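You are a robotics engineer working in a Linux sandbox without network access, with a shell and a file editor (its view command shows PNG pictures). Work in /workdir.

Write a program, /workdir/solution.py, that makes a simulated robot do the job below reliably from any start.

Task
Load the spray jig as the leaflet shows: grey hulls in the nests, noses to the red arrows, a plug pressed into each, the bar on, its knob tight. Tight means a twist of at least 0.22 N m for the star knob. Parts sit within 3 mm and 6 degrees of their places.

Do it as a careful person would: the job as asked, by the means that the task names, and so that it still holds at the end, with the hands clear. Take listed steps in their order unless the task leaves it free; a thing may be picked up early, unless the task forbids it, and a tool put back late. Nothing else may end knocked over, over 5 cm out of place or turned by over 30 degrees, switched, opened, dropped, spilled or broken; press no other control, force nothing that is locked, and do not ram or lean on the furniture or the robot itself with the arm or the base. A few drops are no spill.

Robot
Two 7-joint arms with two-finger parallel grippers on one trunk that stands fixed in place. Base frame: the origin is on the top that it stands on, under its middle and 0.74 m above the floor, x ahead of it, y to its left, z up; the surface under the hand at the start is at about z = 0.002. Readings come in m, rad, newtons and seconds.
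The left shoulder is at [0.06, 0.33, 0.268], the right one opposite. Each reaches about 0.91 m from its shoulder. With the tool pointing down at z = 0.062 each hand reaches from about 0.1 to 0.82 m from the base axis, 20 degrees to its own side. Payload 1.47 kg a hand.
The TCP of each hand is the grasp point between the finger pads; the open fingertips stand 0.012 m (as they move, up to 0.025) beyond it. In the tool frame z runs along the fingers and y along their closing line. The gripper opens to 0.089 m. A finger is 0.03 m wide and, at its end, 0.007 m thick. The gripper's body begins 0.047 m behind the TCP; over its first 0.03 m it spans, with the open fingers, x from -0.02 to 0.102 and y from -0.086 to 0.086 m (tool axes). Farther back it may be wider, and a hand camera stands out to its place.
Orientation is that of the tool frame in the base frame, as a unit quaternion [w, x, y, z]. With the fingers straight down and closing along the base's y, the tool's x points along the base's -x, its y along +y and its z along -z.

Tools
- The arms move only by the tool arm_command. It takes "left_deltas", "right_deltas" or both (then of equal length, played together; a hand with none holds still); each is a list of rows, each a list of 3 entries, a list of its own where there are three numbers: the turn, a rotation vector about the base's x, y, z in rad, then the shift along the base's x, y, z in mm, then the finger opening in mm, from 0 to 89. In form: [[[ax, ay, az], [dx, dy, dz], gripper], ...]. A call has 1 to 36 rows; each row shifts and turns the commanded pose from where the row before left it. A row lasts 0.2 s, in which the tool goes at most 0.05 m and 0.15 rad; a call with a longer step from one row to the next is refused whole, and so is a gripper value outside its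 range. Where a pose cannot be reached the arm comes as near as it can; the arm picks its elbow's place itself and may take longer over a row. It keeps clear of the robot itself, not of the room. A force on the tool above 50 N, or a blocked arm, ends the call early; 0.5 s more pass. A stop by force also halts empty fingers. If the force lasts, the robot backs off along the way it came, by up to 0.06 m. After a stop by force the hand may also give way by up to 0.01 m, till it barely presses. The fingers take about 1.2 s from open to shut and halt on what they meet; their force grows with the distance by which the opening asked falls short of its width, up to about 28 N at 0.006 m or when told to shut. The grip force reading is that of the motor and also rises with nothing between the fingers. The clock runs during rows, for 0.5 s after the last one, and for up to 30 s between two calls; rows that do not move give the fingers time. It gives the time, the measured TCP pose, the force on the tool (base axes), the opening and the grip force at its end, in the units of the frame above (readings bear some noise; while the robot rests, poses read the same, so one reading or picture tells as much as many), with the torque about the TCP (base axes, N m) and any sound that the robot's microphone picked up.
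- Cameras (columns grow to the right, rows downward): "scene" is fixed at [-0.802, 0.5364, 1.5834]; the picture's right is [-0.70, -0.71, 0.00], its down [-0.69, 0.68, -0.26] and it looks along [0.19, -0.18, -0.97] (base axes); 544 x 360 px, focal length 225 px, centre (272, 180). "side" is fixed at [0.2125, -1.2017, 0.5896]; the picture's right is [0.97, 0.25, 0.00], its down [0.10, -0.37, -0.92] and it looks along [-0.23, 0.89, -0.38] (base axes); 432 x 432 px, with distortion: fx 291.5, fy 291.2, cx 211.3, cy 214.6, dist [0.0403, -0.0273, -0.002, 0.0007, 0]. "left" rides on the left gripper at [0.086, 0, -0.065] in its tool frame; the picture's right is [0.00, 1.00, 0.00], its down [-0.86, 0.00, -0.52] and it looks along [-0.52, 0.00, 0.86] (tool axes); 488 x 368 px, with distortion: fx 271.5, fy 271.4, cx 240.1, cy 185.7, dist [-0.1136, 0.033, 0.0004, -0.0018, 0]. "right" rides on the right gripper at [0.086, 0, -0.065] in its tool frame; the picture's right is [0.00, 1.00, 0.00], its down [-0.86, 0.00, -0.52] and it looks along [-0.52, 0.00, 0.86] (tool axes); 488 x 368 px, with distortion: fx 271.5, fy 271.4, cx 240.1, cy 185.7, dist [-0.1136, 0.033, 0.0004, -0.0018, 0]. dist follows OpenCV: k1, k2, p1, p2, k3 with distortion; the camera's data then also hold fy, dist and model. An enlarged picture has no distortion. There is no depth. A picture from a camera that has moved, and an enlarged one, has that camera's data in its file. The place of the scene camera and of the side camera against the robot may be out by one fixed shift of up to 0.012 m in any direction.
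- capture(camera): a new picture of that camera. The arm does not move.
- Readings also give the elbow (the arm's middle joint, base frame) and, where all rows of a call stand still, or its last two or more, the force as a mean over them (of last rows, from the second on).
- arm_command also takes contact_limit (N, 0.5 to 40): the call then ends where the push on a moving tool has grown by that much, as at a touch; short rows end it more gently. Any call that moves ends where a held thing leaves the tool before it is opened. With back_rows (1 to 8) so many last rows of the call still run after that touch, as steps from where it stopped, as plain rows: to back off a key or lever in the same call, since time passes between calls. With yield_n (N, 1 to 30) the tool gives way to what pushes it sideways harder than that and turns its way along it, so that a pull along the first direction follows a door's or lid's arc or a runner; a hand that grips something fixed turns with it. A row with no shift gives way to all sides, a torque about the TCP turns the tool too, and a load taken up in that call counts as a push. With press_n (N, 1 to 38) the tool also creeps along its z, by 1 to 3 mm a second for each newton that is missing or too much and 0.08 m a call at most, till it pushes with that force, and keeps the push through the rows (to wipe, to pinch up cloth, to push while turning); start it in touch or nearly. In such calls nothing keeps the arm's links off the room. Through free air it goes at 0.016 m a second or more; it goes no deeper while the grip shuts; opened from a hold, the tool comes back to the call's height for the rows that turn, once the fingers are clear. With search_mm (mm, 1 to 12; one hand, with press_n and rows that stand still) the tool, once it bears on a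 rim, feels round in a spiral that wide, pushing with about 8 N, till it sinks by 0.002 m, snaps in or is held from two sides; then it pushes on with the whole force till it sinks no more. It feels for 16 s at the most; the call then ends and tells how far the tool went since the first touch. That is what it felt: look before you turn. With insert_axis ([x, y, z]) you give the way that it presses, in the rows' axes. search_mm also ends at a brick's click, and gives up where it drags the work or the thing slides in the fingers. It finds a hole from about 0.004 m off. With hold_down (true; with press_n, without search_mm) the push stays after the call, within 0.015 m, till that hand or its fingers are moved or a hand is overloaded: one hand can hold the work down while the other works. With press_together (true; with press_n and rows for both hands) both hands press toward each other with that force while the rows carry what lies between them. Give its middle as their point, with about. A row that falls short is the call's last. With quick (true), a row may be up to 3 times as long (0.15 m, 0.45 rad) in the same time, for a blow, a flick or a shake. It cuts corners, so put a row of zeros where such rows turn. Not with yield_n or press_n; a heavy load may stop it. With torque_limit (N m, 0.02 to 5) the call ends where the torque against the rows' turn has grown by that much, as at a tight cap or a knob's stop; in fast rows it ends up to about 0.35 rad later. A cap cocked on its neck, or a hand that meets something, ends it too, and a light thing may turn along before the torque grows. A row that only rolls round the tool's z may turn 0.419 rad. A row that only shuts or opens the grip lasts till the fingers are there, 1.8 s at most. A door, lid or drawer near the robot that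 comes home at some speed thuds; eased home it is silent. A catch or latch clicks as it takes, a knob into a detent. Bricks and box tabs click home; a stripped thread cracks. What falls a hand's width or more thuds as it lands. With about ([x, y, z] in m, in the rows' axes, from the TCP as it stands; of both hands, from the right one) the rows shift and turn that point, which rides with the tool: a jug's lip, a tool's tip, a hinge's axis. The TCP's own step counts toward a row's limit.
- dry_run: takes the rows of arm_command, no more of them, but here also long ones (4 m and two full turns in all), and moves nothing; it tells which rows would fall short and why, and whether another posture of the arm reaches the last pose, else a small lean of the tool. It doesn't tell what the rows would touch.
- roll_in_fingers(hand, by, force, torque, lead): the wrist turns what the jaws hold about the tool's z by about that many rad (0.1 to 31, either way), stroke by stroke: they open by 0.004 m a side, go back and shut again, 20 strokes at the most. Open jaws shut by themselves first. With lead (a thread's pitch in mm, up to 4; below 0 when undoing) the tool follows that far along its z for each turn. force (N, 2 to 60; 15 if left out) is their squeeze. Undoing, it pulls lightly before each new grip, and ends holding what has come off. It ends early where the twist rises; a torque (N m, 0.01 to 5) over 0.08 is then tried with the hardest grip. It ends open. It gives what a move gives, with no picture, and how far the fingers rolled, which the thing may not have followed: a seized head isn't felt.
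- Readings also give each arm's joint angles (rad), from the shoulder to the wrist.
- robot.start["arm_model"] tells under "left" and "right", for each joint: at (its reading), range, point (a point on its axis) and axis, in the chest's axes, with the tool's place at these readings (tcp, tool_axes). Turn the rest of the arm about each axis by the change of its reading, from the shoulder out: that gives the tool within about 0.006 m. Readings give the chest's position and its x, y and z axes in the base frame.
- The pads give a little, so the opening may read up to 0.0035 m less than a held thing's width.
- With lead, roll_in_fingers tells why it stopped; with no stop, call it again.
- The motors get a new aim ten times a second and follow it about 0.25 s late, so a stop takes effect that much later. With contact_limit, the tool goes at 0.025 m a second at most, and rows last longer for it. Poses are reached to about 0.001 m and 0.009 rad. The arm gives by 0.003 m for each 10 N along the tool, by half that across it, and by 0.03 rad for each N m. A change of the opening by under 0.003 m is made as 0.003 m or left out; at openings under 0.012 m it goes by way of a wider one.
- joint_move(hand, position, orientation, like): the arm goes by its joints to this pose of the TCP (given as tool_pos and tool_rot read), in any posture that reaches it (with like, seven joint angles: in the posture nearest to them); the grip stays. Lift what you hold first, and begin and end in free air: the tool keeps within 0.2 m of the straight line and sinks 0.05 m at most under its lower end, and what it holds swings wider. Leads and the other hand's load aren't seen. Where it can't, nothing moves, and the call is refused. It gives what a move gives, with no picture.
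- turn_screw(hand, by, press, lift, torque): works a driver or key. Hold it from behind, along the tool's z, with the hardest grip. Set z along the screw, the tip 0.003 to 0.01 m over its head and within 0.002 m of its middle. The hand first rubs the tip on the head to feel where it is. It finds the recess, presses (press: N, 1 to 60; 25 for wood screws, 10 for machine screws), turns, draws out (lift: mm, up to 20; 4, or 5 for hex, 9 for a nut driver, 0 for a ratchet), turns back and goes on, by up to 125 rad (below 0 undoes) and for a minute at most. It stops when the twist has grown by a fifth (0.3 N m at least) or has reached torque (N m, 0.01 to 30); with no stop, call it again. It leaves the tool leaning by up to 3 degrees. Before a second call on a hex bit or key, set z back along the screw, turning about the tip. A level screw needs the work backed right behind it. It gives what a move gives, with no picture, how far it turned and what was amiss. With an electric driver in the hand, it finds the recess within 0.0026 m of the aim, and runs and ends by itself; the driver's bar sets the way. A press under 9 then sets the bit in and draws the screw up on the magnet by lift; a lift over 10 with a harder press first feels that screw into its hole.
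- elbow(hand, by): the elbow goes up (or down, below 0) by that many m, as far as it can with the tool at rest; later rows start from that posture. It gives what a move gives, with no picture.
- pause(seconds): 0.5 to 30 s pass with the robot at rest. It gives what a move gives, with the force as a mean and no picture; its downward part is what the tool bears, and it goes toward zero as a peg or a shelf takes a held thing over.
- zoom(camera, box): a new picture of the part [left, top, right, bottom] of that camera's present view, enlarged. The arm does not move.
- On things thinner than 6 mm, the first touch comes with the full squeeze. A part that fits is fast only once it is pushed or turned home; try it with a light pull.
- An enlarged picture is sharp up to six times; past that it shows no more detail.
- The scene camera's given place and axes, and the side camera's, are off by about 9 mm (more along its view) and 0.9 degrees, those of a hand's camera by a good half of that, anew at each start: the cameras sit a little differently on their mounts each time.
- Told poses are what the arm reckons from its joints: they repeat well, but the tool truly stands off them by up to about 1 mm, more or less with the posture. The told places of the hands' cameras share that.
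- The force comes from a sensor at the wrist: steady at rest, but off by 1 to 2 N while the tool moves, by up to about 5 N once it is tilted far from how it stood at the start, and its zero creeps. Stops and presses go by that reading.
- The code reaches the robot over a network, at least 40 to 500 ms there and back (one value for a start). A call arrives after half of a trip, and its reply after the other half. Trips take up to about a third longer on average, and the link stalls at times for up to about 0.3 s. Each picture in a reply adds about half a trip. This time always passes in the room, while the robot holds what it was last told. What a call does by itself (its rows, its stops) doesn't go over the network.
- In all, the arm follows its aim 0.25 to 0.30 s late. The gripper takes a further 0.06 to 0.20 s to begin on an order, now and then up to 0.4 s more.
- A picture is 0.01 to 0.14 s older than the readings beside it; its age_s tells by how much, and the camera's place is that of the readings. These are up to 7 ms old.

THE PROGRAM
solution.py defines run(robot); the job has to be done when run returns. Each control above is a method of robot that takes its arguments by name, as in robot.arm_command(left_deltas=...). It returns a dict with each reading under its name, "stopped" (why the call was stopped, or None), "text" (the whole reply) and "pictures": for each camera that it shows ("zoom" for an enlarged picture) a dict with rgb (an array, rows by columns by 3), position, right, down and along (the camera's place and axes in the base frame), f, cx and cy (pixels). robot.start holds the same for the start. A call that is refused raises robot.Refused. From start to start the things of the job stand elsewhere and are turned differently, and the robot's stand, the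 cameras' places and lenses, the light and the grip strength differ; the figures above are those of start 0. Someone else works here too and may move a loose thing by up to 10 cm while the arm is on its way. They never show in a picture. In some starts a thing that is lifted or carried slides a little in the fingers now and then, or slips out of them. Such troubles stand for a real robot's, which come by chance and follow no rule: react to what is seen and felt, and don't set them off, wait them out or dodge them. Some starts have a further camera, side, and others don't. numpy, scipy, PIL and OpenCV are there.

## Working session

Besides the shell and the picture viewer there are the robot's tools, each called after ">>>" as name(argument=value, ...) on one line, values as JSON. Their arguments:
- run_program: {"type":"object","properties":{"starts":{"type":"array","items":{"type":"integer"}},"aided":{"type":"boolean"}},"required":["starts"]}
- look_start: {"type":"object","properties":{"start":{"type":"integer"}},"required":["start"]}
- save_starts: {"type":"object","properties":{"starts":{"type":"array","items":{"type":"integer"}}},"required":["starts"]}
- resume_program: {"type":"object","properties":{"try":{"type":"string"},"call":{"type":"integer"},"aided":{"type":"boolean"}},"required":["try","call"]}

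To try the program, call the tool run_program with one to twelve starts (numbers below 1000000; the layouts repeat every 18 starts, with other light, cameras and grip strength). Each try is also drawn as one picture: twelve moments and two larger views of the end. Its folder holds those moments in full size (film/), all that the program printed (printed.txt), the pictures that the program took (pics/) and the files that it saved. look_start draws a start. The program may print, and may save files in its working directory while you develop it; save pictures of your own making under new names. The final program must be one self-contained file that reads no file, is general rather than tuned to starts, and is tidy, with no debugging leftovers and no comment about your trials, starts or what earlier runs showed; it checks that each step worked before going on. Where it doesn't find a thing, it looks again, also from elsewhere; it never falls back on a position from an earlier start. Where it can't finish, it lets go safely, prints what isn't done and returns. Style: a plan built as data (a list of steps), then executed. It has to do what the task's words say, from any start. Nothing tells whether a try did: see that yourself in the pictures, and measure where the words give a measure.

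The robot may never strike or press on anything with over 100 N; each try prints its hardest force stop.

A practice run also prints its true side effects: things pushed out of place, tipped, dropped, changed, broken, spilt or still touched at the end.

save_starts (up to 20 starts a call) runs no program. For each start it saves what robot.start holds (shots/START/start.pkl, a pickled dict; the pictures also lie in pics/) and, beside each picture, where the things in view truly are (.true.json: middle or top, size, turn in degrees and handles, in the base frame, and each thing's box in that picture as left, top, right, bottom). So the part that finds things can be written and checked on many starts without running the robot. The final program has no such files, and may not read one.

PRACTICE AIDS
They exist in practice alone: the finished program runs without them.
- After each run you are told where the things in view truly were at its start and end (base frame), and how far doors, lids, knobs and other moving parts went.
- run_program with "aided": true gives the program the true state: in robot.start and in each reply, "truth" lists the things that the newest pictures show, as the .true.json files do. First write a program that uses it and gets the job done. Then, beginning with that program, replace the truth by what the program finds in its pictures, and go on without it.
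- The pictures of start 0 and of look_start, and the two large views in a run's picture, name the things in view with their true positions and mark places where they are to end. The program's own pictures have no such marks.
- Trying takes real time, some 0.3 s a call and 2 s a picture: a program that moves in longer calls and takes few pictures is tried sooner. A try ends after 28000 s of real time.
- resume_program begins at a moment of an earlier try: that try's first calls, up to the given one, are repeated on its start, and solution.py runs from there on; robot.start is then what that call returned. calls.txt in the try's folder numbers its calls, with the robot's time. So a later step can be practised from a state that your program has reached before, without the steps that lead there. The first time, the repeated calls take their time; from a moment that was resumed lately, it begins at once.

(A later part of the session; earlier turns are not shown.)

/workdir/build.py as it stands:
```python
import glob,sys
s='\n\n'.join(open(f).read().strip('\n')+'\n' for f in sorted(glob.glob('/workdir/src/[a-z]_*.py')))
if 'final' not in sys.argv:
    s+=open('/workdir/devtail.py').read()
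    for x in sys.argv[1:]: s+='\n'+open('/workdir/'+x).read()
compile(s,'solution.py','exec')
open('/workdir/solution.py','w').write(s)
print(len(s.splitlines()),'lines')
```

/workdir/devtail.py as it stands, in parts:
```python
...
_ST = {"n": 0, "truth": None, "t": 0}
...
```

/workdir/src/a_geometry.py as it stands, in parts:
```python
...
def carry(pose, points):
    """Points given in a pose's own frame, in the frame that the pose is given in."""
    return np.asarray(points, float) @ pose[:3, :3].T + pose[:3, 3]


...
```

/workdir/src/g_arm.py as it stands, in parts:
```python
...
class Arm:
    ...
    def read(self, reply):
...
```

```bash
cd /workdir; cat src/h_*.py src/i_*.py; cat devtail.py
```

```text
# ---------------------------------------------------------------- how the parts are held and seated

# places: where along its x the part may be taken, best first; height: the middle of its gripped
# sides; width: its size between the fingers; gap: the fingertips' least height over its
# underside when it is seated; lean: the most that the tool may lean then.
Hold = namedtuple("Hold", "places height width gap lean")
HOLDS = {HULL: Hold((-0.025, 0.025, -0.042), 0.015, 0.0495, 0.007, 35 * DEG),
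         PLUG: Hold((0,), 0.013, 0.0256, 0.009, 35 * DEG),
         BAR: Hold((0,), 0.008, 0.020, 0.003, 25 * DEG),
         KNOB: Hold((0,), 0.014, 0.034, 0.008, 2 * DEG)}
PLAYS = (16 * MM, 6 * MM)           # how much wider than a part the fingers open
Grasp = namedtuple("Grasp", "cost tool opening")


def alike(shape, pose):
    """The poses in which a part looks and works as it does in that one."""
    period = shape.period or 30 * DEG
    return [pose @ frame(axes=turn(z=k * period)) for k in range(round(2 * np.pi / period))]


def pad_spot(width, limits):
    """The point between the pads that is best covered by them, if for each (up, depth) of the
    limits they may reach only that deep below it. All is in the tool frame."""
    tip = fingertip(width)
    spots = box(np.arange(-14, 15) * MM, [0], tip - np.arange(1.5, 14, 0.5) * MM)
    cover = (tip - spots[:, 2]) * (PAD_HALF - abs(spots[:, 0]))
    for up, depth in limits:
        cover *= spots @ up - (tip * up[2] - PAD_HALF * abs(up[0])) <= depth + 1e-6
    return spots[cover.argmax()] if cover.any() else None


def grasps(shape, part):
    """The ways to shut the fingers on a part."""
    hold = HOLDS[shape]
    for lean in np.array((0, -12, 12, -22, 22, -32, 32, 45)) * DEG:
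        axes = turn(y=lean) @ DOWN
        spot = pad_spot(hold.width, [(axes[2], hold.height - hold.gap)])
        for pose, (rank, x), (narrow, play) in product(alike(shape, part), enumerate(hold.places),
                                                       enumerate(PLAYS)):
            for yaw in (0, np.pi) if shape is HULL else (0,):
                tool = pose @ stance((x, 0, hold.height), yaw, lean) @ frame(-spot)
                yield Grasp(2 * abs(lean) + 0.7 * rank + narrow, tool, hold.width + play)


def nudges(*moves):
    """Small changes of a pose, given as (x in mm, y in mm, turn in degrees)."""
    return [frame((x * MM, y * MM, 0), turn(z=yaw * DEG)) for x, y, yaw in moves]


def rosette(*radii):
    return nudges(*((*point[:2], 0) for index, radius in enumerate(radii)
                    for point in ring(radius, 0, 6 + 4 * index)))


# free: the height over its seat at which a part still touches nothing; stages: for each ledge on
# which it may catch, the height under which it is past it, and the nudges to try.
Seating = namedtuple("Seating", "free stages")
SEATINGS = {
    HULL: Seating(8 * MM, [(2.4 * MM, nudges((-1.5, 0, 0), (1.5, 0, 0), (0, 1.5, 0), (0, -1.5, 0),
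                                              (0, 0, 1), (0, 0, -1)) + rosette(2.8))]),
    PLUG: Seating(10 * MM, [(3 * MM, rosette(2))]),
    BAR: Seating(26 * MM, [(18.5 * MM, rosette(1.2, 2.4)),
                           (4 * MM, nudges((0, 0, 0.35), (0, 0, -0.35), (0, 0, 0.7), (0, 0, -0.7),
                                           (0.6, 0, 0), (-0.6, 0, 0), (0, 0, 1.1), (0, 0, -1.1)))]),
    KNOB: Seating(7 * MM, [(3 * MM, rosette(1.5))])}
# ---------------------------------------------------------------- the job

def calibrate(sightings, camera, jig):
    """Correct the camera's mount and the jig's pose by the arrows seen: (view, pixel, arrow)."""
    def corrected(state):
        return (camera @ frame(state[3:6], turn(*state[:3])),
                frame(jig[:3, 3] + state[6:9], turn(z=state[9]) @ jig[:3, :3]))

    def misses(state):
        mount, pose = corrected(state)
        rows = []
        for view, pixel, arrow in sightings:
            view.remount(mount)
            place = carry(pose, arrow)
            rows.append((view.cast(pixel, place[2])[0] - place)[:2] / (0.3 * MM))
        return np.r_[np.ravel(rows), state / ([0.015] * 3 + [0.008] * 3 + [1, 1, 1 * MM, 1])]

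    result = least_squares(misses, np.zeros(10), loss="soft_l1", x_scale=0.01)
    if np.median(abs(result.fun[:-10])) > 2:
        raise Trouble("the views of the arrows don't agree")
    return corrected(result.x)


class Job:
    def __init__(self, robot):
        self.robot = robot
        self.arms = left, right = Arm(robot, "left"), Arm(robot, "right")
        left.other, right.other = right, left
        self.arm = None         # the one at work; the other is parked
        self.jig = CRAMPED
        self.loose = []         # (shape, pose) of the parts that lie about
        self.seated = {}        # (shape, y) -> the part's pose in the jig's frame
        self.vacant = []        # level spots from which parts were taken
        self.lost = None        # where a part was last let go, if not on its seat

    # ------------------------------------------------------------ arms and views

    def blocks(self, but=None):
        parts = self.loose + [(shape, self.jig @ pose) for (shape, _), pose in self.seated.items()]
        bases = [column(frame(arm.shoulder * (1, 1, 0)), 0.34, 0.06) for arm in self.arms]
        return fixtures(self.jig) + bases + [block_of(*part) for part in parts if part[1] is not but]

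    def park(self, arm):
        spot = np.array([0.35, self.jig[1, 3] + 0.43 * arm.side, 0.25])
        if apart(arm.tool[:3, 3], spot) > 0.02:
            arm.travel([stance(spot, arm.easy_yaw(spot))], self.blocks())

    def use(self, arm):
        if arm is not self.arm:
            self.park(arm.other)
        self.arm = arm
        return arm

    def look_at(self, arm, spot, distance, angles):
        """Take a picture of a spot from the first (swing, lean) that the arm can reach."""
        poses = [arm.outlook(spot, distance, swing * DEG, lean * DEG) for swing, lean in angles]
        self.use(arm).travel(poses, self.blocks())
        return arm.look()

    def overlook(self, arm, spot, distance):
        angles = [(swing, lean) for lean in (23, 5, -15) for swing in (0, 60, -60)]
        return self.look_at(arm, spot, distance, angles)

    # ------------------------------------------------------------ the jig

    def find_jig(self, arm):
        known = [other.jig[:3, 3] for other in self.arms if other.jig is not None]
        for spot in known + [np.array([x, y, 0]) for x in (0.3, 0.2, 0.4) for y in (0.05, -0.15, 0.25)]:
            view = self.overlook(arm, spot, 0.38)
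            if spot_jig(view):
                return view
        raise Trouble("the jig's arrows are nowhere to be seen")

    def learn_jig(self, name):
        """Look at the arrows from several sides, for the jig's pose and the camera's mount."""
        arm = next(arm for arm in self.arms if arm.name == name)
        views = [self.find_jig(arm)]
        self.jig = jig = spot_jig(views[0])[0]
        for y, swing, lean, distance in ((0.08, -90, 15, 0.24), (0, 0, 0, 0.2), (-0.08, 90, 15, 0.24)):
            angles = [(swing, lean), (0.6 * swing, lean), (0.6 * swing, -10)]
            views.append(self.look_at(arm, carry(jig, (0.053, y * arm.side, PLATE)), distance, angles))
        sightings = []
        for view in views:
            for seen in spot_arrows(view):
                gaps = np.linalg.norm(carry(jig, ARROWS) - seen, axis=1)
                if gaps.min() < 0.025:
                    sightings.append((view, view.project(seen), ARROWS[gaps.argmin()]))
        if len(sightings) < 10:
            raise Trouble("too few of the arrows were seen")
        arm.camera, arm.jig = calibrate(sightings, arm.camera, jig)
        self.jig = arm.jig

    # ------------------------------------------------------------ finding and picking up

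    def is_loose(self, shape, pose, view):
        """False for what is in its place already, and for the pictures on the leaflet."""
        middle = carry(pose, shape.middle)
        x, y, _ = carry(np.linalg.inv(self.jig), middle)
        if x < LEAFLET - 0.015 and abs(y) < 0.29 or x < LEAFLET - 0.12:
            return False
        seats = [carry(self.jig @ seat, shape.middle)
                 for (other, _), seat in self.seated.items() if other is shape]
        return all(apart(view.cast(view.project(middle), seat[2])[0], seat) > 0.015 for seat in seats)

    def survey(self, view):
        """Bring the list of loose parts up to date with a view."""
        self.loose = [part for part in self.loose if not view.shows(part[1][:3, 3])[0]]
        for shape in SPOTTERS:
            found = [pose for pose in sight(shape, view) if self.is_loose(shape, pose, view)]
            self.loose += [(shape, pose) for pose in found]

    def search(self, shape, near):
        """Look about, nearest places first, for loose parts of a shape."""
        spots = sorted(carry(self.jig, LOOKOUTS), key=lambda spot: apart(spot, near))
        for spot in ([] if self.lost is None else [self.lost]) + spots:
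            arm = min(self.arms, key=lambda arm: apart(arm.shoulder, spot) - 0.1 * (arm is self.arm))
            view = self.overlook(arm, spot, 0.34)
            self.survey(view)
            found = [pose for kind, pose in self.loose if kind is shape and view.shows(pose[:3, 3])[0]]
            if found:
                return found
        raise Trouble(f"no loose {shape.name} is to be seen")

    def placings(self, arm, shape, grip, pose):
        """The poses of the tool that bring a part so gripped to a pose, handiest first."""
        blocks, opening = self.blocks(), HOLDS[shape].width + 0.011
        tools = [pose @ np.linalg.inv(grip) for pose in alike(shape, pose)]
        for tool in sorted(tools, key=lambda tool: abs(arm.linkage.twist(tool))):
            if elbow_room(tool, opening, blocks) > 1 * MM and arm.posture(tool, blocks) is not None:
                yield tool

    def can_seat(self, arm, shape, grip, seat):
        return (tilt(grip) > np.pi - HOLDS[shape].lean
                and any(True for _ in self.placings(arm, shape, grip, self.jig @ seat)))

    def choose(self, shape, parts, seat):
        """The handiest (arm, part, grasp), counting what it takes to seat the part after it."""
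        options = [(grasp.cost + (arm.linkage.twist(grasp.tool) / 2.2) ** 4 + 0.3 * (arm is not self.arm)
                    + 4 * apart(arm.shoulder, part[:3, 3]), arm, part, grasp)
                   for part in parts for grasp in grasps(shape, part) for arm in self.arms]
        least, best = np.inf, None
        for cost, arm, part, grasp in sorted(options, key=lambda option: option[0]):
            if cost >= least:
                break
            blocks = self.blocks(but=part)
            room = min(elbow_room(raised(grasp.tool, z), grasp.opening, blocks) for z in (0, 0.03, 0.06))
            cost += max(0, 4 * MM - room) / MM
            if cost < least and room > -2 * MM and all(
                    arm.posture(raised(grasp.tool, z), blocks) is not None for z in (0, 0.075)):
                cost += 4 * (not self.can_seat(arm, shape, np.linalg.inv(grasp.tool) @ part, seat))
                if cost < least:
                    least, best = cost, (arm, part, grasp)
        if best is None:
            raise Trouble(f"the {shape.name} is out of reach")
        return best

    def track(self, shape, part, views):
        """Refine a part's pose with a further view, which has to show it where it was."""
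        moved = fit(shape, part, views[-1:], lying(shape))
        if agreement(shape, moved, views[-1]) < 0.6 or apart(moved[:3, 3], part[:3, 3]) > 5 * MM:
            raise Trouble(f"the {shape.name} has been moved")
        return fit(shape, part, views, lying(shape))

    def pick(self, shape, seat, near):
        """Find a part and take it. It is looked at anew each time the hand has come nearer."""
        arm, own, grasp = self.choose(shape, self.search(shape, near), seat)
        grip = np.linalg.inv(grasp.tool) @ own
        self.lost = own[:3, 3]
        self.use(arm).set_fingers(grasp.opening)
        arm.travel([grasp.tool], self.blocks())
        views = [arm.look()]
        part = self.track(shape, fit(shape, own, views, lying(shape), reach=6 * MM), views)
        top = carry(part, shape.points)[:, 2].max()
        arm.follow(arm.aloft(part @ np.linalg.inv(grip), max(top + 0.01, 0.035)))
        views.append(arm.look())
        part = self.track(shape, part, views)
        if arm.feel(part @ np.linalg.inv(grip), 5)["stopped"]:
            raise Trouble(f"the fingers met something beside the {shape.name}")
        views.append(arm.look())
        part = self.track(shape, part, views)
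        arm.set_fingers(0)
        if abs(arm.opening - HOLDS[shape].width) > 5 * MM:
            raise Trouble(f"the fingers did not shut on the {shape.name}")
        self.loose = [other for other in self.loose if other[1] is not own]
        self.vacant.append(part)
        arm.held, arm.grip = shape, centred(shape, np.linalg.inv(arm.tool) @ part)
        self.skew = np.linalg.inv(self.see_grip(arm, arm.look())) @ arm.tool @ arm.grip
        arm.follow(arm.aloft(arm.tool))
        self.regard(arm)
        return arm

    def see_grip(self, arm, view):
        """The held part's pose, as one picture has it."""
        shape = arm.held
        slack = (5 * MM, 2 * MM, 5 * MM, 0.005, 0.15, 0.02 * bool(shape.period))
        pose = fit(shape, arm.tool @ arm.grip, [view], slack, arm.tool[:3, :3])
        if agreement(shape, pose, view) < 0.55:
            raise Trouble(f"the {shape.name} is not in the fingers as it was")
        return pose

    def regard(self, arm):
        """Take note if the part has slid in the fingers."""
        shape, view = arm.held, arm.look()
        was = arm.tool @ arm.grip @ np.linalg.inv(self.skew)
        now = self.see_grip(arm, view)
        if (np.linalg.norm(carry(now, shape.points) - carry(was, shape.points), axis=1).max() > 1.5 * MM
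                and agreement(shape, now, view) > agreement(shape, was, view) + 0.1):
            arm.grip = np.linalg.inv(arm.tool) @ now @ self.skew
            print("      SLID", _show(was), _show(now))

    # ------------------------------------------------------------ putting down

    def release(self, arm):
        arm.held = None
        arm.set_fingers(arm.opening + 0.011)
        arm.follow(arm.aloft(arm.tool))

    def bring(self, arm, poses):
        """Carry the held part above the first of these poses that can be reached; return it."""
        tools = (tool for pose in poses for tool in self.placings(arm, arm.held, arm.grip, pose))
        pose = arm.travel(tools, self.blocks()) @ arm.grip
        self.regard(arm)
        return pose

    def touch_down(self, arm, pose, free):
        """Lower the held part onto a pose, by feel from `free` above it; how far short it stops."""
        arm.follow(raised(pose, free) @ np.linalg.inv(arm.grip))
        arm.feel(raised(pose, -4 * MM) @ np.linalg.inv(arm.grip), 4, 2 * MM)
        self.regard(arm)
        return (arm.tool @ arm.grip - pose)[2, 3]

    def insert(self, arm, seat):
        """Set the held part on its seat, feeling for the way in wherever it catches."""
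        seating = SEATINGS[arm.held]
        pose = self.bring(arm, [arm.jig @ seat])
        short = self.touch_down(arm, pose, seating.free)
        for depth, moves in seating.stages:
            tries = (pose @ move for pose, move in product([pose], moves))
            while short > depth:
                pose = next(tries, None)
                if pose is None:
                    raise Trouble(f"the {arm.held.name} does not go onto its seat")
                arm.follow(raised(arm.aim, 2 * MM))
                short = self.touch_down(arm, pose, short + 2 * MM)

    def put_aside(self, arm):
        """Set the held part down where it is easy to take it anew."""
        shape, blocks = arm.held, self.blocks()
        spots = [spot for spot in self.vacant if clearances(carry(spot, shape.cloud), blocks).min() > 0.015]
        spots.sort(key=lambda spot: abs(apart(spot[:3, 3], arm.shoulder) - 0.32))
        pose = self.bring(arm, spots)
        arm.follow(raised(pose, 0.035) @ np.linalg.inv(arm.grip))
        arm.feel(raised(pose, -6 * MM) @ np.linalg.inv(arm.grip), 4, 3 * MM)
        self.lost = pose[:3, 3]
        self.release(arm)

    def load(self, shape, seat, near):
        """Fetch a part and set it on its seat in the jig; return the arm, still holding it."""
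        for _ in range(3):
            arm = self.pick(shape, seat, carry(self.jig, near))
            if self.can_seat(arm, shape, arm.grip, seat):
                self.insert(arm, seat)
                self.lost = arm.tool[:3, 3] * (1, 1, 0)
                return arm
            self.put_aside(arm)
        raise Trouble(f"no grasp brings the {shape.name} to its seat")

    def inspect(self, arm, shape, seat):
        """Check in a picture from above that a part is on its seat, and note it as seated."""
        view = arm.look()
        pose = fit(shape, arm.jig @ seat, [view], (5 * MM, 5 * MM, 0, 0, 0, 0.1 * bool(shape.period)))
        pose = np.linalg.inv(arm.jig) @ pose
        if agreement(shape, arm.jig @ pose, view) < 0.6 or apart(pose[:3, 3], seat[:3, 3]) > 3.5 * MM:
            raise Trouble(f"the {shape.name} is not on its seat")
        self.seated[shape, round(seat[1, 3], 2)], self.lost = pose, None

    # ------------------------------------------------------------ the steps

    def nest_hull(self, y):
        seat = frame((0, y, PLATE))
        arm = self.load(HULL, seat, (-0.05, np.sign(y) * 0.35, 0))
        self.release(arm)
        self.inspect(arm, HULL, seat)

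    def press_plug(self, y):
        seat = frame((self.seated[HULL, round(y, 2)][0, 3], y, 0.0242))
        arm = self.load(PLUG, raised(seat, 1.4 * MM), (0.05, np.sign(y) * 0.35, 0))
        self.release(arm)
        arm.set_fingers(0)
        top = carry(arm.jig @ seat, (0, 0, 0.018 + fingertip(0)))
        tool = arm.travel([stance(top, arm.easy_yaw(top) + swing) for swing in (0, 1, -1)], self.blocks())
        arm.follow(raised(tool, 6 * MM))
        arm.feel(raised(tool, -10 * MM), 22, 1 * MM)
        arm.follow(arm.aloft(tool))
        arm.set_fingers(0.06)
        self.inspect(arm, PLUG, seat)

    def lay_bar(self):
        seat = frame((0, 0, 0.043), turn(z=np.pi / 2))
        arm = self.load(BAR, seat, (-0.13, 0, 0))
        self.release(arm)
        self.inspect(arm, BAR, seat)

    def screw_knob(self):
        arm = self.load(KNOB, frame((0, 0, 0.062)), (0.15, 0, 0))
        arm.held = None
        for _ in range(3):
            reply = arm.read(self.robot.roll_in_fingers(hand=arm.name, by=25, force=15, torque=0.32, lead=1.25))
            if reply["stopped"]:
                break
        arm.asked, arm.aim = arm.opening, arm.tool
        arm.follow(arm.aloft(arm.tool))

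    def clear_hands(self):
        for arm in self.arms:
            self.park(arm)

    def recover(self, trouble):
        arm = self.arm
        if isinstance(trouble, Dropped):
            self.lost = arm.tool[:3, 3] * (1, 1, 0)
        if arm.held:
            arm.follow(arm.aloft(arm.tool))
            self.put_aside(arm)
        elif arm.asked == 0 and arm.opening > 5 * MM:
            self.release(arm)
        arm.follow(arm.aloft(arm.tool))


def centred(shape, grip):
    """A grip after the fingers have shut, which centre the part and square it to the pads."""
    side = np.array([0, np.sign(grip[1, 1]), 0])
    grip = frame(grip[:3, 3], turn(*np.cross(grip[:3, 1], side)) @ grip[:3, :3])
    grip[1, 3] = 0
    return grip


Step = namedtuple("Step", "goal action arguments")
PLAN = ([Step(f"jig located with the {name} camera", Job.learn_jig, (name,)) for name in ("right", "left")]
        + [Step(f"hull in nest {n + 1}", Job.nest_hull, (NESTS[n],)) for n in (1, 0, 2, 3)]
        + [Step(f"plug in hull {n + 1}", Job.press_plug, (NESTS[n],)) for n in (2, 3, 1, 0)]
        + [Step("bar on its posts", Job.lay_bar, ()),
           Step("knob tight", Job.screw_knob, ()),
           Step("hands clear", Job.clear_hands, ())])


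def run(robot):
    job = Job(robot)
    for index, step in enumerate(PLAN):
        for _ in range(5):
            try:
                step.action(job, *step.arguments)
                print("done:", step.goal)
                break
            except Trouble as trouble:
                print(f"{step.goal}: {trouble}")
                try:
                    job.recover(trouble)
                except Trouble as again:
                    print("recover:", again)
        else:
            print("Not done:", "; ".join(step.goal for step in PLAN[index:]))
            return


# ======== development wrapper
import pickle as _pk, time as _tm, traceback as _tb, sys as _sys
np.set_printoptions(precision=4, suppress=True, linewidth=200)
_run = run
_LOG = []
_ST = {"n": 0, "truth": None, "t": 0}
def attitude(tool): return Rotation.from_matrix(tool[:3, :3] @ DOWN).as_euler('ZYX')
def _show(pose):
    return f"[{pose[0,3]*1000:.1f} {pose[1,3]*1000:.1f} {pose[2,3]*1000:.1f}] yaw {np.degrees(heading(pose[:3,0])):.1f} up({np.degrees(pose[0,2]):.1f},{np.degrees(pose[1,2]):.1f},{pose[2,2]:.2f})"
def _where():
    f = _sys._getframe(2); out = []
    while f:
        if f.f_code.co_name not in ("_w", "run", "<module>", "command", "call", "<lambda>", "<listcomp>", "<genexpr>") and f.f_code.co_filename == _where.__code__.co_filename: out.append(f.f_code.co_name)
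        f = f.f_back
    return "<".join(out[:4])
class _Proxy:
    def __init__(s, r): s._r = r; s.start = r.start; s.Refused = r.Refused
    def __getattr__(s, k):
        f = getattr(s._r, k)
        def call(**a):
            _ST["n"] += 1
            try: r = f(**a)
            except Exception as e:
                print(f"   #{_ST['n']} {k} REFUSED {e}"); raise
            if k == "dry_run":
                if "every row is in reach" not in r["text"]: print(f"   #{_ST['n']} dry {list(a)[0][:1]} {_where()}: {r['text'][:230]!r}")
                return r
            h = a.get("hand") or a.get("camera") or ("left" if "left_deltas" in a else "right")
            _ST["t"] = r.get("time_s", _ST["t"])
            if k in ("capture", "zoom"):
                p = dict(list(r["pictures"].values())[0]); p["rgb"] = cv2.imencode(".png", np.asarray(p["rgb"], np.uint8))[1]
                arm = [x for x in _ST["job"].arms if x.name == h][0]
                p.update(cam=h, n=_ST["n"], tag=_where(), truth=r.get("truth"), tool=arm.tool, opening=arm.opening, camera=arm.camera, jig=arm.jig, held=arm.held and arm.held.name, grip=arm.grip)
                _LOG.append(p); _ST["truth"] = r.get("truth")
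                ex = ""
                if arm.held and r.get("truth"):
                    c = [x for x in r["truth"] if x["name"].endswith(arm.held.name)]
                    if c:
                        k = min(c, key=lambda x: np.linalg.norm(np.array(x["centre"]) - arm.tool[:3, 3]))
                        ex = f"HELD {arm.held.name} {(carry(np.linalg.inv(arm.tool), k['centre'])*1000).round(1)} tilt {k.get('tilt')}"
                print(f"   #{_ST['n']} pic{len(_LOG)-1} {h[0]} {_where()} {ex}")
            else:
                q = r[h + "_tool_rot"]; at = np.degrees(attitude(frame(axes=Rotation.from_quat([*q[1:], q[0]]).as_matrix()))).round(1)
                ex = {x: y for x, y in r.items() if x in ("heard", "fingers rolled", "strokes", "stops so far")}
                st = r["stopped"] and ("TOUCH" if "as much as was asked" in r["stopped"] else r["stopped"])
                print(f"   #{_ST['n']} {r['time_s']:.0f}s {h[0]} {_where()} {(np.array(r[h+'_tool_pos'])*1000).round(1)} {at} q{np.round(r[h+'_joint angles'],2)} E{(np.array(r[h+'_elbow'])*1000).round().astype(int)} F{r[h+'_contact_force']} w{r[h+'_gripper_width']*1000:.1f} {st or ''} {ex or ''}")
            return r
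        return call
def _truth(shape, pose):
    T = _ST["truth"]
    if not T: return ""
    if isinstance(T, dict): T = T.get("things", [])
    c = [x for x in T if x["name"].endswith(shape.name)]
    if not c: return ""
    m = carry(pose, shape.middle + (-0.003 * (shape is HULL), 0, 0))
    k = min(c, key=lambda x: np.linalg.norm(np.array(x["centre"]) - m))
    return f" | true {k['centre']} yaw {k['yaw']} tilt {k.get('tilt')} err {((m - k['centre'])*1000).round(1)}"
_fit = fit
def fit(shape, pose, views, *a, **k):
    out = _fit(shape, pose, views, *a, **k)
    w = _sys._getframe(1).f_code.co_name
    if w not in ("sight", "<listcomp>", "_quiet"):
        print(f"      fit {w} {shape.name} x{len(views)} {_show(out)} moved {((out-pose)[:3,3]*1000).round(1)} agree {[round(float(agreement(shape,out,v)),2) for v in views]}{_truth(shape,out)}")
    return out
_sight = sight
def sight(shape, view, *a, **k):
    out = list(_sight(shape, view, *a, **k))
    for p in out: print(f"      sight {shape.name} {_show(p)} agree {agreement(shape,p,view):.2f}{_truth(shape,p)}")
    return out
_cal = calibrate
def calibrate(s, c, j):
    m, jig = _cal(s, c, j); e = []
    for view, pixel, arrow in s:
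        view.remount(m); pl = carry(jig, arrow); e.append(np.linalg.norm(view.cast(pixel, pl[2])[0] - pl) * 1000)
    print("      CAL", (m[:3,3] * 1000).round(1), (Rotation.from_matrix(c[:3,:3].T@m[:3,:3]).as_rotvec()*1000).round(1), _show(jig), "res", np.round(e, 1))
    return m, jig
_init = Job.__init__
def _w(s, r): _init(s, r); _ST["job"] = s
Job.__init__ = _w
def run(robot):
    t = _tm.time(); c = _tm.process_time()
    try:
        if "_before" in globals(): _before(robot)
        _run(_Proxy(robot))
    except Exception: print("CRASH", _tb.format_exc())
    finally:
        _pk.dump(_LOG, open("log.pkl", "wb"))
        print(".\n" * 80 + " " * 3000)
        print(f"END real {_tm.time()-t:.0f}s cpu {_tm.process_time()-c:.0f}s robot {_ST['t']:.0f}s calls {_ST['n']} pics {len(_LOG)}")
```

```bash
cd /workdir; python3 - <<'E'
s=open('devtail.py').read()
s=s.replace("""k = min(c, key=lambda x: np.linalg.norm(np.array(x["centre"]) - arm.tool[:3, 3]))
                        ex = f"HELD {arm.held.name} {(carry(np.linalg.inv(arm.tool), k['centre'])*1000).round(1)} tilt {k.get('tilt')}\"""","""kk = min(c, key=lambda x: np.linalg.norm(np.array(x["centre"]) - arm.tool[:3, 3]))
                        ex = f"HELD {arm.held.name} {(carry(np.linalg.inv(arm.tool), kk['centre'])*1000).round(1)} tilt {kk.get('tilt')}\"""")
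s=s.replace('''print(".\\n" * 80 + " " * 3000)
        print(f"END real''','''print(" " * 3000)
        print("CRASHED" if _ST.get("crash") else "", f"END real''')
s=s.replace('''except Exception: print("CRASH", _tb.format_exc())''','''except Exception: _ST["crash"] = 1; print("CRASH", _tb.format_exc())''')
open('devtail.py','w').write(s)
E
grep -n "kk" devtail.py | cut -c1-120; tail -8 devtail.py; python3 build.py; cat L
```

```text
41:                        kk = min(c, key=lambda x: np.linalg.norm(np.array(x["centre"]) - arm.tool[:3, 3]))
42:                        ex = f"HELD {arm.held.name} {(carry(np.linalg.inv(arm.tool), kk['centre'])*1000).round(1)} ti
    try:
        if "_before" in globals(): _before(robot)
        _run(_Proxy(robot))
    except Exception: _ST["crash"] = 1; print("CRASH", _tb.format_exc())
    finally:
        _pk.dump(_LOG, open("log.pkl", "wb"))
        print(" " * 3000)
        print("CRASHED" if _ST.get("crash") else "", f"END real {_tm.time()-t:.0f}s cpu {_tm.process_time()-c:.0f}s robot {_ST['t']:.0f}s calls {_ST['n']} pics {len(_LOG)}")
1314 lines
#!/bin/bash
# compact log: L run from to
sed -E 's/ q\[[^]]*\] E\[[^]]*\]//; s/ +/ /g; s/up\(0.0,0.0,1.00\) //; s/\[ /[/g' runs/$1*/printed.txt | sed -n "${2:-1},${3:-\$}p" | cut -c1-${W:-210}
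```

>>> run_program(starts=[18], aided=true)

```text
start 18: the program ran to its end; ended at 483 s after 362 calls; force stops 0; side effects: none; picture: runs/023_start18/film.png
truly, at the start (base frame, m): primed hull middle [0.313, 0.486, 0.017], turned -70.0 degrees; primed hull middle [0.338, 0.408, 0.017], turned -75.0 degrees; primed hull middle [0.456, -0.237, 0.017], turned 100.0 degrees; primed hull middle [0.468, -0.318, 0.017], turned -84.0 degrees; clamp bar middle [0.438, 0.065, 0.008], turned -96.0 degrees; masking plug middle [0.224, 0.372, 0.015], turned -72.0 degrees; masking plug middle [0.338, -0.254, 0.015], turned -82.0 degrees; masking plug middle [0.349, -0.335, 0.015], turned -82.0 degrees; star knob middle [0.158, -0.115, 0.011], turned 157.0 degrees; leaflet middle [0.599, 0.06, 0.133], turned -91.0 degrees; blue kitting tray middle [0.283, 0.434, 0.007], turned -72.0 degrees; blue kitting tray middle [0.418, -0.284, 0.007], turned -82.0 degrees
truly, at the end (base frame, m): primed hull middle [0.32, 0.105, 0.021], turned -90.0 degrees; primed hull middle [0.32, 0.18, 0.021], turned -90.0 degrees; primed hull middle [0.319, -0.06, 0.021], turned -90.0 degrees; primed hull middle [0.318, 0.015, 0.021], turned -90.0 degrees; clamp bar middle [0.315, 0.059, 0.048], turned -90.0 degrees; masking plug middle [0.315, -0.06, 0.033], turned -22.0 degrees; star knob middle [0.316, 0.493, 0.016], turned -87.0 degrees; blue kitting tray middle [0.283, 0.434, 0.007], turned -72.0 degrees; blue kitting tray middle [0.418, -0.284, 0.007], turned -82.0 degrees; shipping label middle [0.209, -0.66, 0.075], turned -90.0 degrees; label feeder middle [0.235, -0.66, 0.038], turned -90.0 degrees
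                                                                                                                                                                                                                                                                                                                                                                                                                                                                                                                                                                                                                                                                                                                                                                                                                                                                                                                                                                                                                                                                                                                                                                                                                                                                                                                                                                                                                                                                                                                                                                                                                                                                                                                                                                                                                                                                                                                                                                                                                                                                                                                                                                                                                                                                                                                                                                                                                                                                                                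                                              
 END real 507s cpu 26s robot 483s calls 362 pics 131
```

```bash
cd /workdir; grep -v "^ " runs/023_start18/printed.txt; ./L 023_start18 | grep -n "done: bar" ; ./L 023_start18 | tail -120 | grep -v "^ *$" | head -110
```

```text
done: jig located with the right camera
done: jig located with the left camera
hull in nest 2: the hull has been moved
done: hull in nest 2
done: hull in nest 1
hull in nest 3: the hull slipped out of the fingers
done: hull in nest 3
done: hull in nest 4
done: plug in hull 3
done: plug in hull 4
done: plug in hull 2
done: plug in hull 1
done: bar on its posts
knob tight: the knob is not in the fingers as it was
knob tight: the knob is not in the fingers as it was
knob tight: the knob is not in the fingers as it was
knob tight: the knob is not in the fingers as it was
knob tight: the knob is not in the fingers as it was
Not done: knob tight; hands clear
441:done: bar on its posts
 fit track knob x1 [311.9 485.0 3.8] yaw 31.5 moved [0. -0. 0.1] agree [0.8] | true [0.313, 0.486, 0.016] yaw -90.0 tilt 0 err [-1.1 -1. -1.7]
 #292 391s l follow<pick<load<screw_knob [311.5 485.2 57.9] [-148.4 0.3 0.1] F[-0.1, -0.5, -0.3] w50.4 
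 #293 pic109 l look<pick<load<screw_knob 
 fit track knob x1 [311.2 485.1 4.4] yaw 30.8 moved [-0.8 0.1 0.6] agree [0.74] | true [0.313, 0.486, 0.016] yaw -90.0 tilt 0 err [-1.8 -0.9 -1.1]
 fit track knob x2 [312.3 485.6 5.1] yaw 31.0 moved [0.4 0.6 1.3] agree [0.73, 0.6] | true [0.313, 0.486, 0.016] yaw -90.0 tilt 0 err [-0.7 -0.4 -0.4]
 #294 393s l feel<pick<load<screw_knob [312.3 485.3 37.3] [-148.9 -0.2 -0.1] F[-0.1, -0.6, -0.3] w50.4 
 #295 pic110 l look<pick<load<screw_knob 
 fit track knob x1 [311.6 485.2 4.7] yaw 30.4 moved [-0.7 -0.4 -0.4] agree [0.68] | true [0.313, 0.486, 0.016] yaw -90.0 tilt 0 err [-1.4 -0.8 -0.8]
 fit track knob x3 [312.3 485.6 5.2] yaw 30.6 moved [-0. 0. 0.1] agree [0.72, 0.61, 0.64] | true [0.313, 0.486, 0.016] yaw -90.0 tilt 0 err [-0.7 -0.4 -0.3]
 #296 396s l set_fingers<pick<load<screw_knob [312.3 485.4 37.4] [-148.9 -0.2 -0.1] F[0.1, -0.4, -0.1] w31.9 
 #297 pic111 l look<pick<load<screw_knob HELD knob [0.1 -0.6 21.4] tilt 0
 fit see_grip knob x1 [311.8 485.3 5.0] yaw 31.1 up(1.8,0.9,1.00) moved [-0.5 -0.2 -0.2] agree [0.48] | true [0.312, 0.486, 0.016] yaw -89.0 tilt 0 err [0.1 -0.6 -0.5]
knob tight: the knob is not in the fingers as it was
 #298 398s l follow<recover [312.3 485.2 110.7] [-148.9 -0.2 -0.1] F[0.0, -0.5, -0.8] w31.9 
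 #299 399s l swing<travel<bring<put_aside [312. 485.9 110.3] [-149.4 -0.2 -0.1] F[-0.1, -0.5, -0.5] w31.9 
 #300 pic112 l look<regard<bring<put_aside HELD knob [0.1 -0.1 21.3] tilt 0
 fit see_grip knob x1 [310.3 484.9 76.8] yaw 30.6 up(-1.0,-0.8,1.00) moved [-1.7 -1.1 -1.3] agree [0.98] | true [0.312, 0.486, 0.089] yaw -89.0 tilt 0 err [-1.9 -1.2 -1.7]
 SLID [311.7 486.8 77.9] yaw 30.7 up(1.9,1.4,1.00) [310.3 484.9 76.8] yaw 30.6 up(-1.0,-0.8,1.00)
 #301 400s l follow<put_aside<recover [315. 488.3 73.2] [-149.5 -3.7 0.5] F[-0.3, -0.2, -0.7] w31.9 
 #302 403s l feel<put_aside<recover [315.2 488.6 42.7] [-149.3 -3.6 0.6] F[-0.2, -0.3, 0.3] w31.9 TOUCH 
 #303 405s l set_fingers<release<put_aside<recover [315.3 488.6 42.7] [-149.3 -4. 0.4] F[-0.3, -0.2, -0.3] w42.8 
 #304 407s l follow<release<put_aside<recover [315.6 488.3 103.4] [-149.2 -4.3 0.2] F[-0.4, -0.2, -0.3] w42.8 
 #305 408s l follow<recover [315.6 488.3 103.3] [-149.2 -4.3 0.2] F[-0.3, -0.3, -0.1] w42.8 
 #306 410s l swing<travel<look_at<overlook [270.7 453.6 251.8] [-148.4 23.1 -0. ] F[0.4, -0.8, -0.2] w42.8 
 #307 pic113 l look<look_at<overlook<search 
 sight knob [313.7 488.1 3.6] yaw 41.1 agree 0.55 | true [0.314, 0.488, 0.016] yaw -89.0 tilt 0 err [-0.3 0.1 -1.9]
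 #308 412s l set_fingers<pick<load<screw_knob [270.7 453.7 251.2] [-148.4 23.1 -0. ] F[0.6, -0.7, -0.6] w50.0 
 #309 414s l swing<travel<pick<load [313.7 488.6 100.4] [-139.1 -0.1 -0. ] F[-0.1, -0.5, -0.3] w50.0 
 #310 pic114 l look<pick<load<screw_knob 
 fit pick knob x1 [312.9 487.0 3.9] yaw 33.7 moved [-0.8 -1.2 0.4] agree [0.75] | true [0.314, 0.488, 0.016] yaw -89.0 tilt 0 err [-1.1 -1. -1.6]
 fit track knob x1 [313.0 487.0 4.1] yaw 32.4 moved [0. -0. 0.2] agree [0.8] | true [0.314, 0.488, 0.016] yaw -89.0 tilt 0 err [-1. -1. -1.4]
 fit track knob x1 [313.0 487.0 4.1] yaw 32.4 moved [0. -0. 0.2] agree [0.8] | true [0.314, 0.488, 0.016] yaw -89.0 tilt 0 err [-1. -1. -1.4]
 #311 416s l follow<pick<load<screw_knob [312.9 486.3 57.9] [-147.4 -0.1 -0. ] F[0.1, -0.1, -0.5] w50.0 
 #312 pic115 l look<pick<load<screw_knob 
 fit track knob x1 [312.5 486.7 4.4] yaw 31.7 moved [-0.5 -0.3 0.3] agree [0.74] | true [0.314, 0.488, 0.016] yaw -89.0 tilt 0 err [-1.5 -1.3 -1.1]
 fit track knob x2 [313.1 487.1 4.8] yaw 31.4 moved [0.1 0.1 0.7] agree [0.76, 0.68] | true [0.314, 0.488, 0.016] yaw -89.0 tilt 0 err [-0.9 -0.9 -0.7]
 #313 418s l feel<pick<load<screw_knob [312.9 487.1 37.3] [-148.8 -0.1 -0. ] F[-0.2, -0.2, -0.5] w50.0 
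 #314 pic116 l look<pick<load<screw_knob 
 fit track knob x1 [312.7 486.7 4.6] yaw 31.1 moved [-0.4 -0.4 -0.2] agree [0.69] | true [0.314, 0.488, 0.016] yaw -89.0 tilt 0 err [-1.3 -1.3 -0.9]
 fit track knob x3 [313.1 487.0 4.9] yaw 31.2 moved [0. -0. 0.1] agree [0.74, 0.68, 0.66] | true [0.314, 0.488, 0.016] yaw -89.0 tilt 0 err [-0.9 -1. -0.6]
 #315 420s l set_fingers<pick<load<screw_knob [313. 487.2 37.4] [-148.7 -0.1 -0. ] F[-0.3, -0.1, -0.3] w31.9 
 #316 pic117 l look<pick<load<screw_knob HELD knob [1.3 -0.2 21.4] tilt 0
 fit see_grip knob x1 [313.7 487.9 5.9] yaw 31.3 up(4.7,2.8,1.00) moved [0.8 0.8 1. ] agree [0.53] | true [0.314, 0.488, 0.016] yaw -89.0 tilt 0 err [0.6 0.4 0.3]
knob tight: the knob is not in the fingers as it was
 #317 422s l follow<recover [312.7 486.9 110. ] [-148.7 -0.1 -0. ] F[-0.2, -0.3, -0.7] w31.9 
 #318 423s l swing<travel<bring<put_aside [312.7 486.9 109.9] [-148.8 -0.1 -0. ] F[0.1, -0.4, -0.7] w31.9 
 #319 pic118 l look<regard<bring<put_aside HELD knob [0.9 -0.8 20.9] tilt 0
 fit see_grip knob x1 [311.5 486.2 76.4] yaw 31.3 up(-1.0,-0.6,1.00) moved [-1.1 -0.7 -1. ] agree [0.97] | true [0.313, 0.488, 0.089] yaw -89.0 tilt 0 err [-1.7 -1.9 -2.1]
 SLID [312.3 487.6 77.2] yaw 31.4 up(1.8,1.5,1.00) [311.5 486.2 76.4] yaw 31.3 up(-1.0,-0.6,1.00)
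 #320 425s l follow<put_aside<recover [315.9 489.8 73.1] [-148.8 -3.5 0.2] F[-0.1, -0.1, -0.8] w31.9 
 #321 428s l feel<put_aside<recover [314.9 490.1 38. ] [-148.8 -3.5 0.3] F[-0.1, -0.5, -0.1] w31.9 TOUCH 
 #322 430s l set_fingers<release<put_aside<recover [314.9 490.1 37.9] [-148.8 -3.6 0.3] F[-0.1, -0.4, -0.5] w42.4 
 #323 432s l follow<release<put_aside<recover [315.6 490. 102.3] [-148.8 -3.9 0.4] F[-0.3, -0.4, -0.6] w42.4 
 #324 433s l follow<recover [315.5 489.9 102.1] [-148.8 -3.9 0.4] F[-0.3, -0.3, -0.6] w42.4 
 #325 435s l swing<travel<look_at<overlook [271.5 454.7 250.6] [-148.3 23. -0.2] F[0.5, -0.6, -0.7] w42.4 
 #326 pic119 l look<look_at<overlook<search 
 sight knob [314.3 490.3 3.6] yaw 40.8 agree 0.56 | true [0.314, 0.49, 0.016] yaw -89.0 tilt 0 err [0.3 0.3 -1.9]
 #327 437s l set_fingers<pick<load<screw_knob [271.3 454.7 251.1] [-148.3 22.8 -0.1] F[0.5, -0.6, -0.5] w50.4 
 #328 439s l swing<travel<pick<load [314.2 490.5 100.8] [-139. -0. -0.3] F[-0.1, -0.3, -0.6] w50.4 
 #329 pic120 l look<pick<load<screw_knob 
 fit pick knob x1 [313.0 489.3 4.2] yaw 34.5 moved [-1.3 -1.1 0.6] agree [0.79] | true [0.314, 0.49, 0.016] yaw -89.0 tilt 0 err [-1. -0.7 -1.3]
 fit track knob x1 [313.1 489.3 4.4] yaw 33.2 moved [0.1 0. 0.2] agree [0.8] | true [0.314, 0.49, 0.016] yaw -89.0 tilt 0 err [-0.9 -0.7 -1.1]
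 fit track knob x1 [313.1 489.3 4.4] yaw 33.2 moved [0.1 0. 0.2] agree [0.8] | true [0.314, 0.49, 0.016] yaw -89.0 tilt 0 err [-0.9 -0.7 -1.1]
 #330 441s l follow<pick<load<screw_knob [312.7 489.5 58. ] [-146.6 -0.1 -0. ] F[0.0, -0.3, -0.5] w50.4 
 #331 pic121 l look<pick<load<screw_knob 
 fit track knob x1 [313.2 489.1 4.6] yaw 32.4 moved [0.1 -0.2 0.1] agree [0.73] | true [0.314, 0.49, 0.016] yaw -89.0 tilt 0 err [-0.8 -0.9 -0.9]
 fit track knob x2 [313.1 489.2 4.5] yaw 32.6 moved [0. -0.1 0. ] agree [0.78, 0.72] | true [0.314, 0.49, 0.016] yaw -89.0 tilt 0 err [-0.9 -0.8 -1. ]
 #332 443s l feel<pick<load<screw_knob [313.1 489.2 37.1] [-147.6 -0.1 -0. ] F[-0.3, -0.4, -0.7] w50.4 
 #333 pic122 l look<pick<load<screw_knob 
 fit track knob x1 [313.2 489.0 4.8] yaw 32.0 moved [0.1 -0.1 0.3] agree [0.68] | true [0.314, 0.49, 0.016] yaw -89.0 tilt 0 err [-0.8 -1. -0.7]
 fit track knob x3 [313.2 489.2 4.7] yaw 32.4 moved [0.1 0. 0.2] agree [0.77, 0.72, 0.68] | true [0.314, 0.49, 0.016] yaw -89.0 tilt 0 err [-0.8 -0.8 -0.8]
 #334 445s l set_fingers<pick<load<screw_knob [313.1 489.2 37.2] [-147.5 -0.1 -0. ] F[-0.4, -0.2, -0.6] w31.9 
 #335 pic123 l look<pick<load<screw_knob HELD knob [1.2 -0.2 21.2] tilt 0
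 fit see_grip knob x1 [313.8 489.9 5.6] yaw 32.4 up(4.0,2.5,1.00) moved [0.6 0.7 0.9] agree [0.49] | true [0.314, 0.49, 0.016] yaw -88.0 tilt 0 err [0.5 0.4 0.1]
knob tight: the knob is not in the fingers as it was
 #336 447s l follow<recover [313.1 488.9 110.4] [-147.6 -0.1 -0. ] F[-0.3, -0.3, -0.9] w31.9 
 #337 448s l swing<travel<bring<put_aside [313. 488.9 110.2] [-147.6 -0.1 -0. ] F[-0.2, -0.2, -0.8] w31.9 
 #338 pic124 l look<regard<bring<put_aside HELD knob [1.5 -0.4 21.2] tilt 0
 fit see_grip knob x1 [312.3 488.4 77.1] yaw 32.4 up(-1.0,-0.7,1.00) moved [-0.8 -0.6 -0.7] agree [0.98] | true [0.314, 0.49, 0.089] yaw -88.0 tilt 0 err [-1.9 -1.8 -1.4]
 SLID [312.7 489.7 77.5] yaw 32.6 up(1.7,1.5,1.00) [312.3 488.4 77.1] yaw 32.4 up(-1.0,-0.7,1.00)
 #339 450s l follow<put_aside<recover [315.1 492.1 72.6] [-147.5 -3.5 0.6] F[-0.3, -0.2, -0.7] w31.9 
 #340 453s l feel<put_aside<recover [315.5 492.2 37.5] [-147.5 -3.5 0.6] F[-0.5, -0.3, 0.1] w31.9 TOUCH 
 #341 455s l set_fingers<release<put_aside<recover [315.5 492.2 37.5] [-147.5 -3.5 0.6] F[-0.6, -0.2, -0.3] w42.4 
 #342 457s l follow<release<put_aside<recover [315.1 491.9 102.9] [-147.5 -3.8 0.4] F[-0.3, -0.1, -0.6] w42.4 
 #343 458s l follow<recover [315.1 491.8 102.7] [-147.5 -3.8 0.4] F[-0.3, -0.1, -0.6] w42.4 
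 #344 460s l swing<travel<look_at<overlook [271.7 456.5 250.7] [-148. 23. -0.1] F[0.5, -0.8, -0.5] w42.4 
 #345 pic125 l look<look_at<overlook<search 
 sight knob [342.8 123.5 3.8] yaw -1.0 agree 0.52 | true [0.315, 0.492, 0.016] yaw -88.0 tilt 0 err [27.8 -368.5 -1.7]
 sight knob [315.0 492.1 3.7] yaw 40.7 agree 0.59 | true [0.315, 0.492, 0.016] yaw -88.0 tilt 0 err [-0. 0.1 -1.8]
 #346 462s l set_fingers<pick<load<screw_knob [271.8 456.6 250.7] [-148. 23. -0.1] F[0.6, -0.8, -0.5] w50.4 
 #347 464s l swing<travel<pick<load [315.5 492. 100.2] [-139.4 -0.3 0.1] F[-0.3, -0.5, -0.6] w50.4 
 #348 pic126 l look<pick<load<screw_knob 
 fit pick knob x1 [314.1 490.8 3.8] yaw 35.1 moved [-0.9 -1.3 0.1] agree [0.79] | true [0.315, 0.492, 0.016] yaw -88.0 tilt 0 err [-0.9 -1.2 -1.7]
 fit track knob x1 [314.1 490.7 3.8] yaw 34.1 moved [-0. -0. 0.] agree [0.79] | true [0.315, 0.492, 0.016] yaw -88.0 tilt 0 err [-0.9 -1.3 -1.7]
 fit track knob x1 [314.1 490.7 3.8] yaw 34.1 moved [-0. -0. 0.] agree [0.79] | true [0.315, 0.492, 0.016] yaw -88.0 tilt 0 err [-0.9 -1.3 -1.7]
 #349 466s l follow<pick<load<screw_knob [314. 490.6 57.7] [-145.9 -0.1 -0. ] F[-0.2, -0.2, -0.5] w50.4 
 #350 pic127 l look<pick<load<screw_knob 
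 fit track knob x1 [314.2 490.7 4.1] yaw 33.3 moved [0.1 -0.1 0.4] agree [0.73] | true [0.315, 0.492, 0.016] yaw -88.0 tilt 0 err [-0.8 -1.3 -1.4]
 fit track knob x2 [314.2 490.8 4.2] yaw 33.5 moved [0.1 0.1 0.4] agree [0.82, 0.72] | true [0.315, 0.492, 0.016] yaw -88.0 tilt 0 err [-0.8 -1.2 -1.3]
 #351 468s l feel<pick<load<screw_knob [314.1 490.9 36.7] [-146.4 0.3 0.2] F[-0.3, -0.2, -0.2] w50.4 
 #352 pic128 l look<pick<load<screw_knob 
 fit track knob x1 [314.2 490.8 4.5] yaw 32.7 moved [0. -0. 0.3] agree [0.69] | true [0.315, 0.492, 0.016] yaw -88.0 tilt 0 err [-0.8 -1.2 -1. ]
 fit track knob x3 [314.4 490.9 4.5] yaw 33.1 moved [0.1 0.1 0.3] agree [0.82, 0.7, 0.68] | true [0.315, 0.492, 0.016] yaw -88.0 tilt 0 err [-0.6 -1.1 -1. ]
 #353 470s l set_fingers<pick<load<screw_knob [314.1 490.9 36.8] [-146.4 0.3 0.2] F[-0.2, -0.3, -0.4] w31.9 
 #354 pic129 l look<pick<load<screw_knob HELD knob [1.3 -0.5 20.8] tilt 0
 fit see_grip knob x1 [314.2 491.0 4.4] yaw 33.7 up(0.8,0.7,1.00) moved [-0.2 0. -0. ] agree [0.47] | true [0.315, 0.492, 0.016] yaw -87.0 tilt 0 err [-0.7 -0.9 -1.1]
knob tight: the knob is not in the fingers as it was
 #355 472s l follow<recover [313.9 491.1 110.9] [-146.3 0.1 0. ] F[-0.2, -0.2, -0.7] w31.9 
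 #356 473s l swing<travel<bring<put_aside [313.9 491. 110.6] [-146.9 0.1 0. ] F[-0.3, -0.3, -0.7] w31.9 
 #357 pic130 l look<regard<bring<put_aside HELD knob [1.4 -0.2 20.6] tilt 0
```

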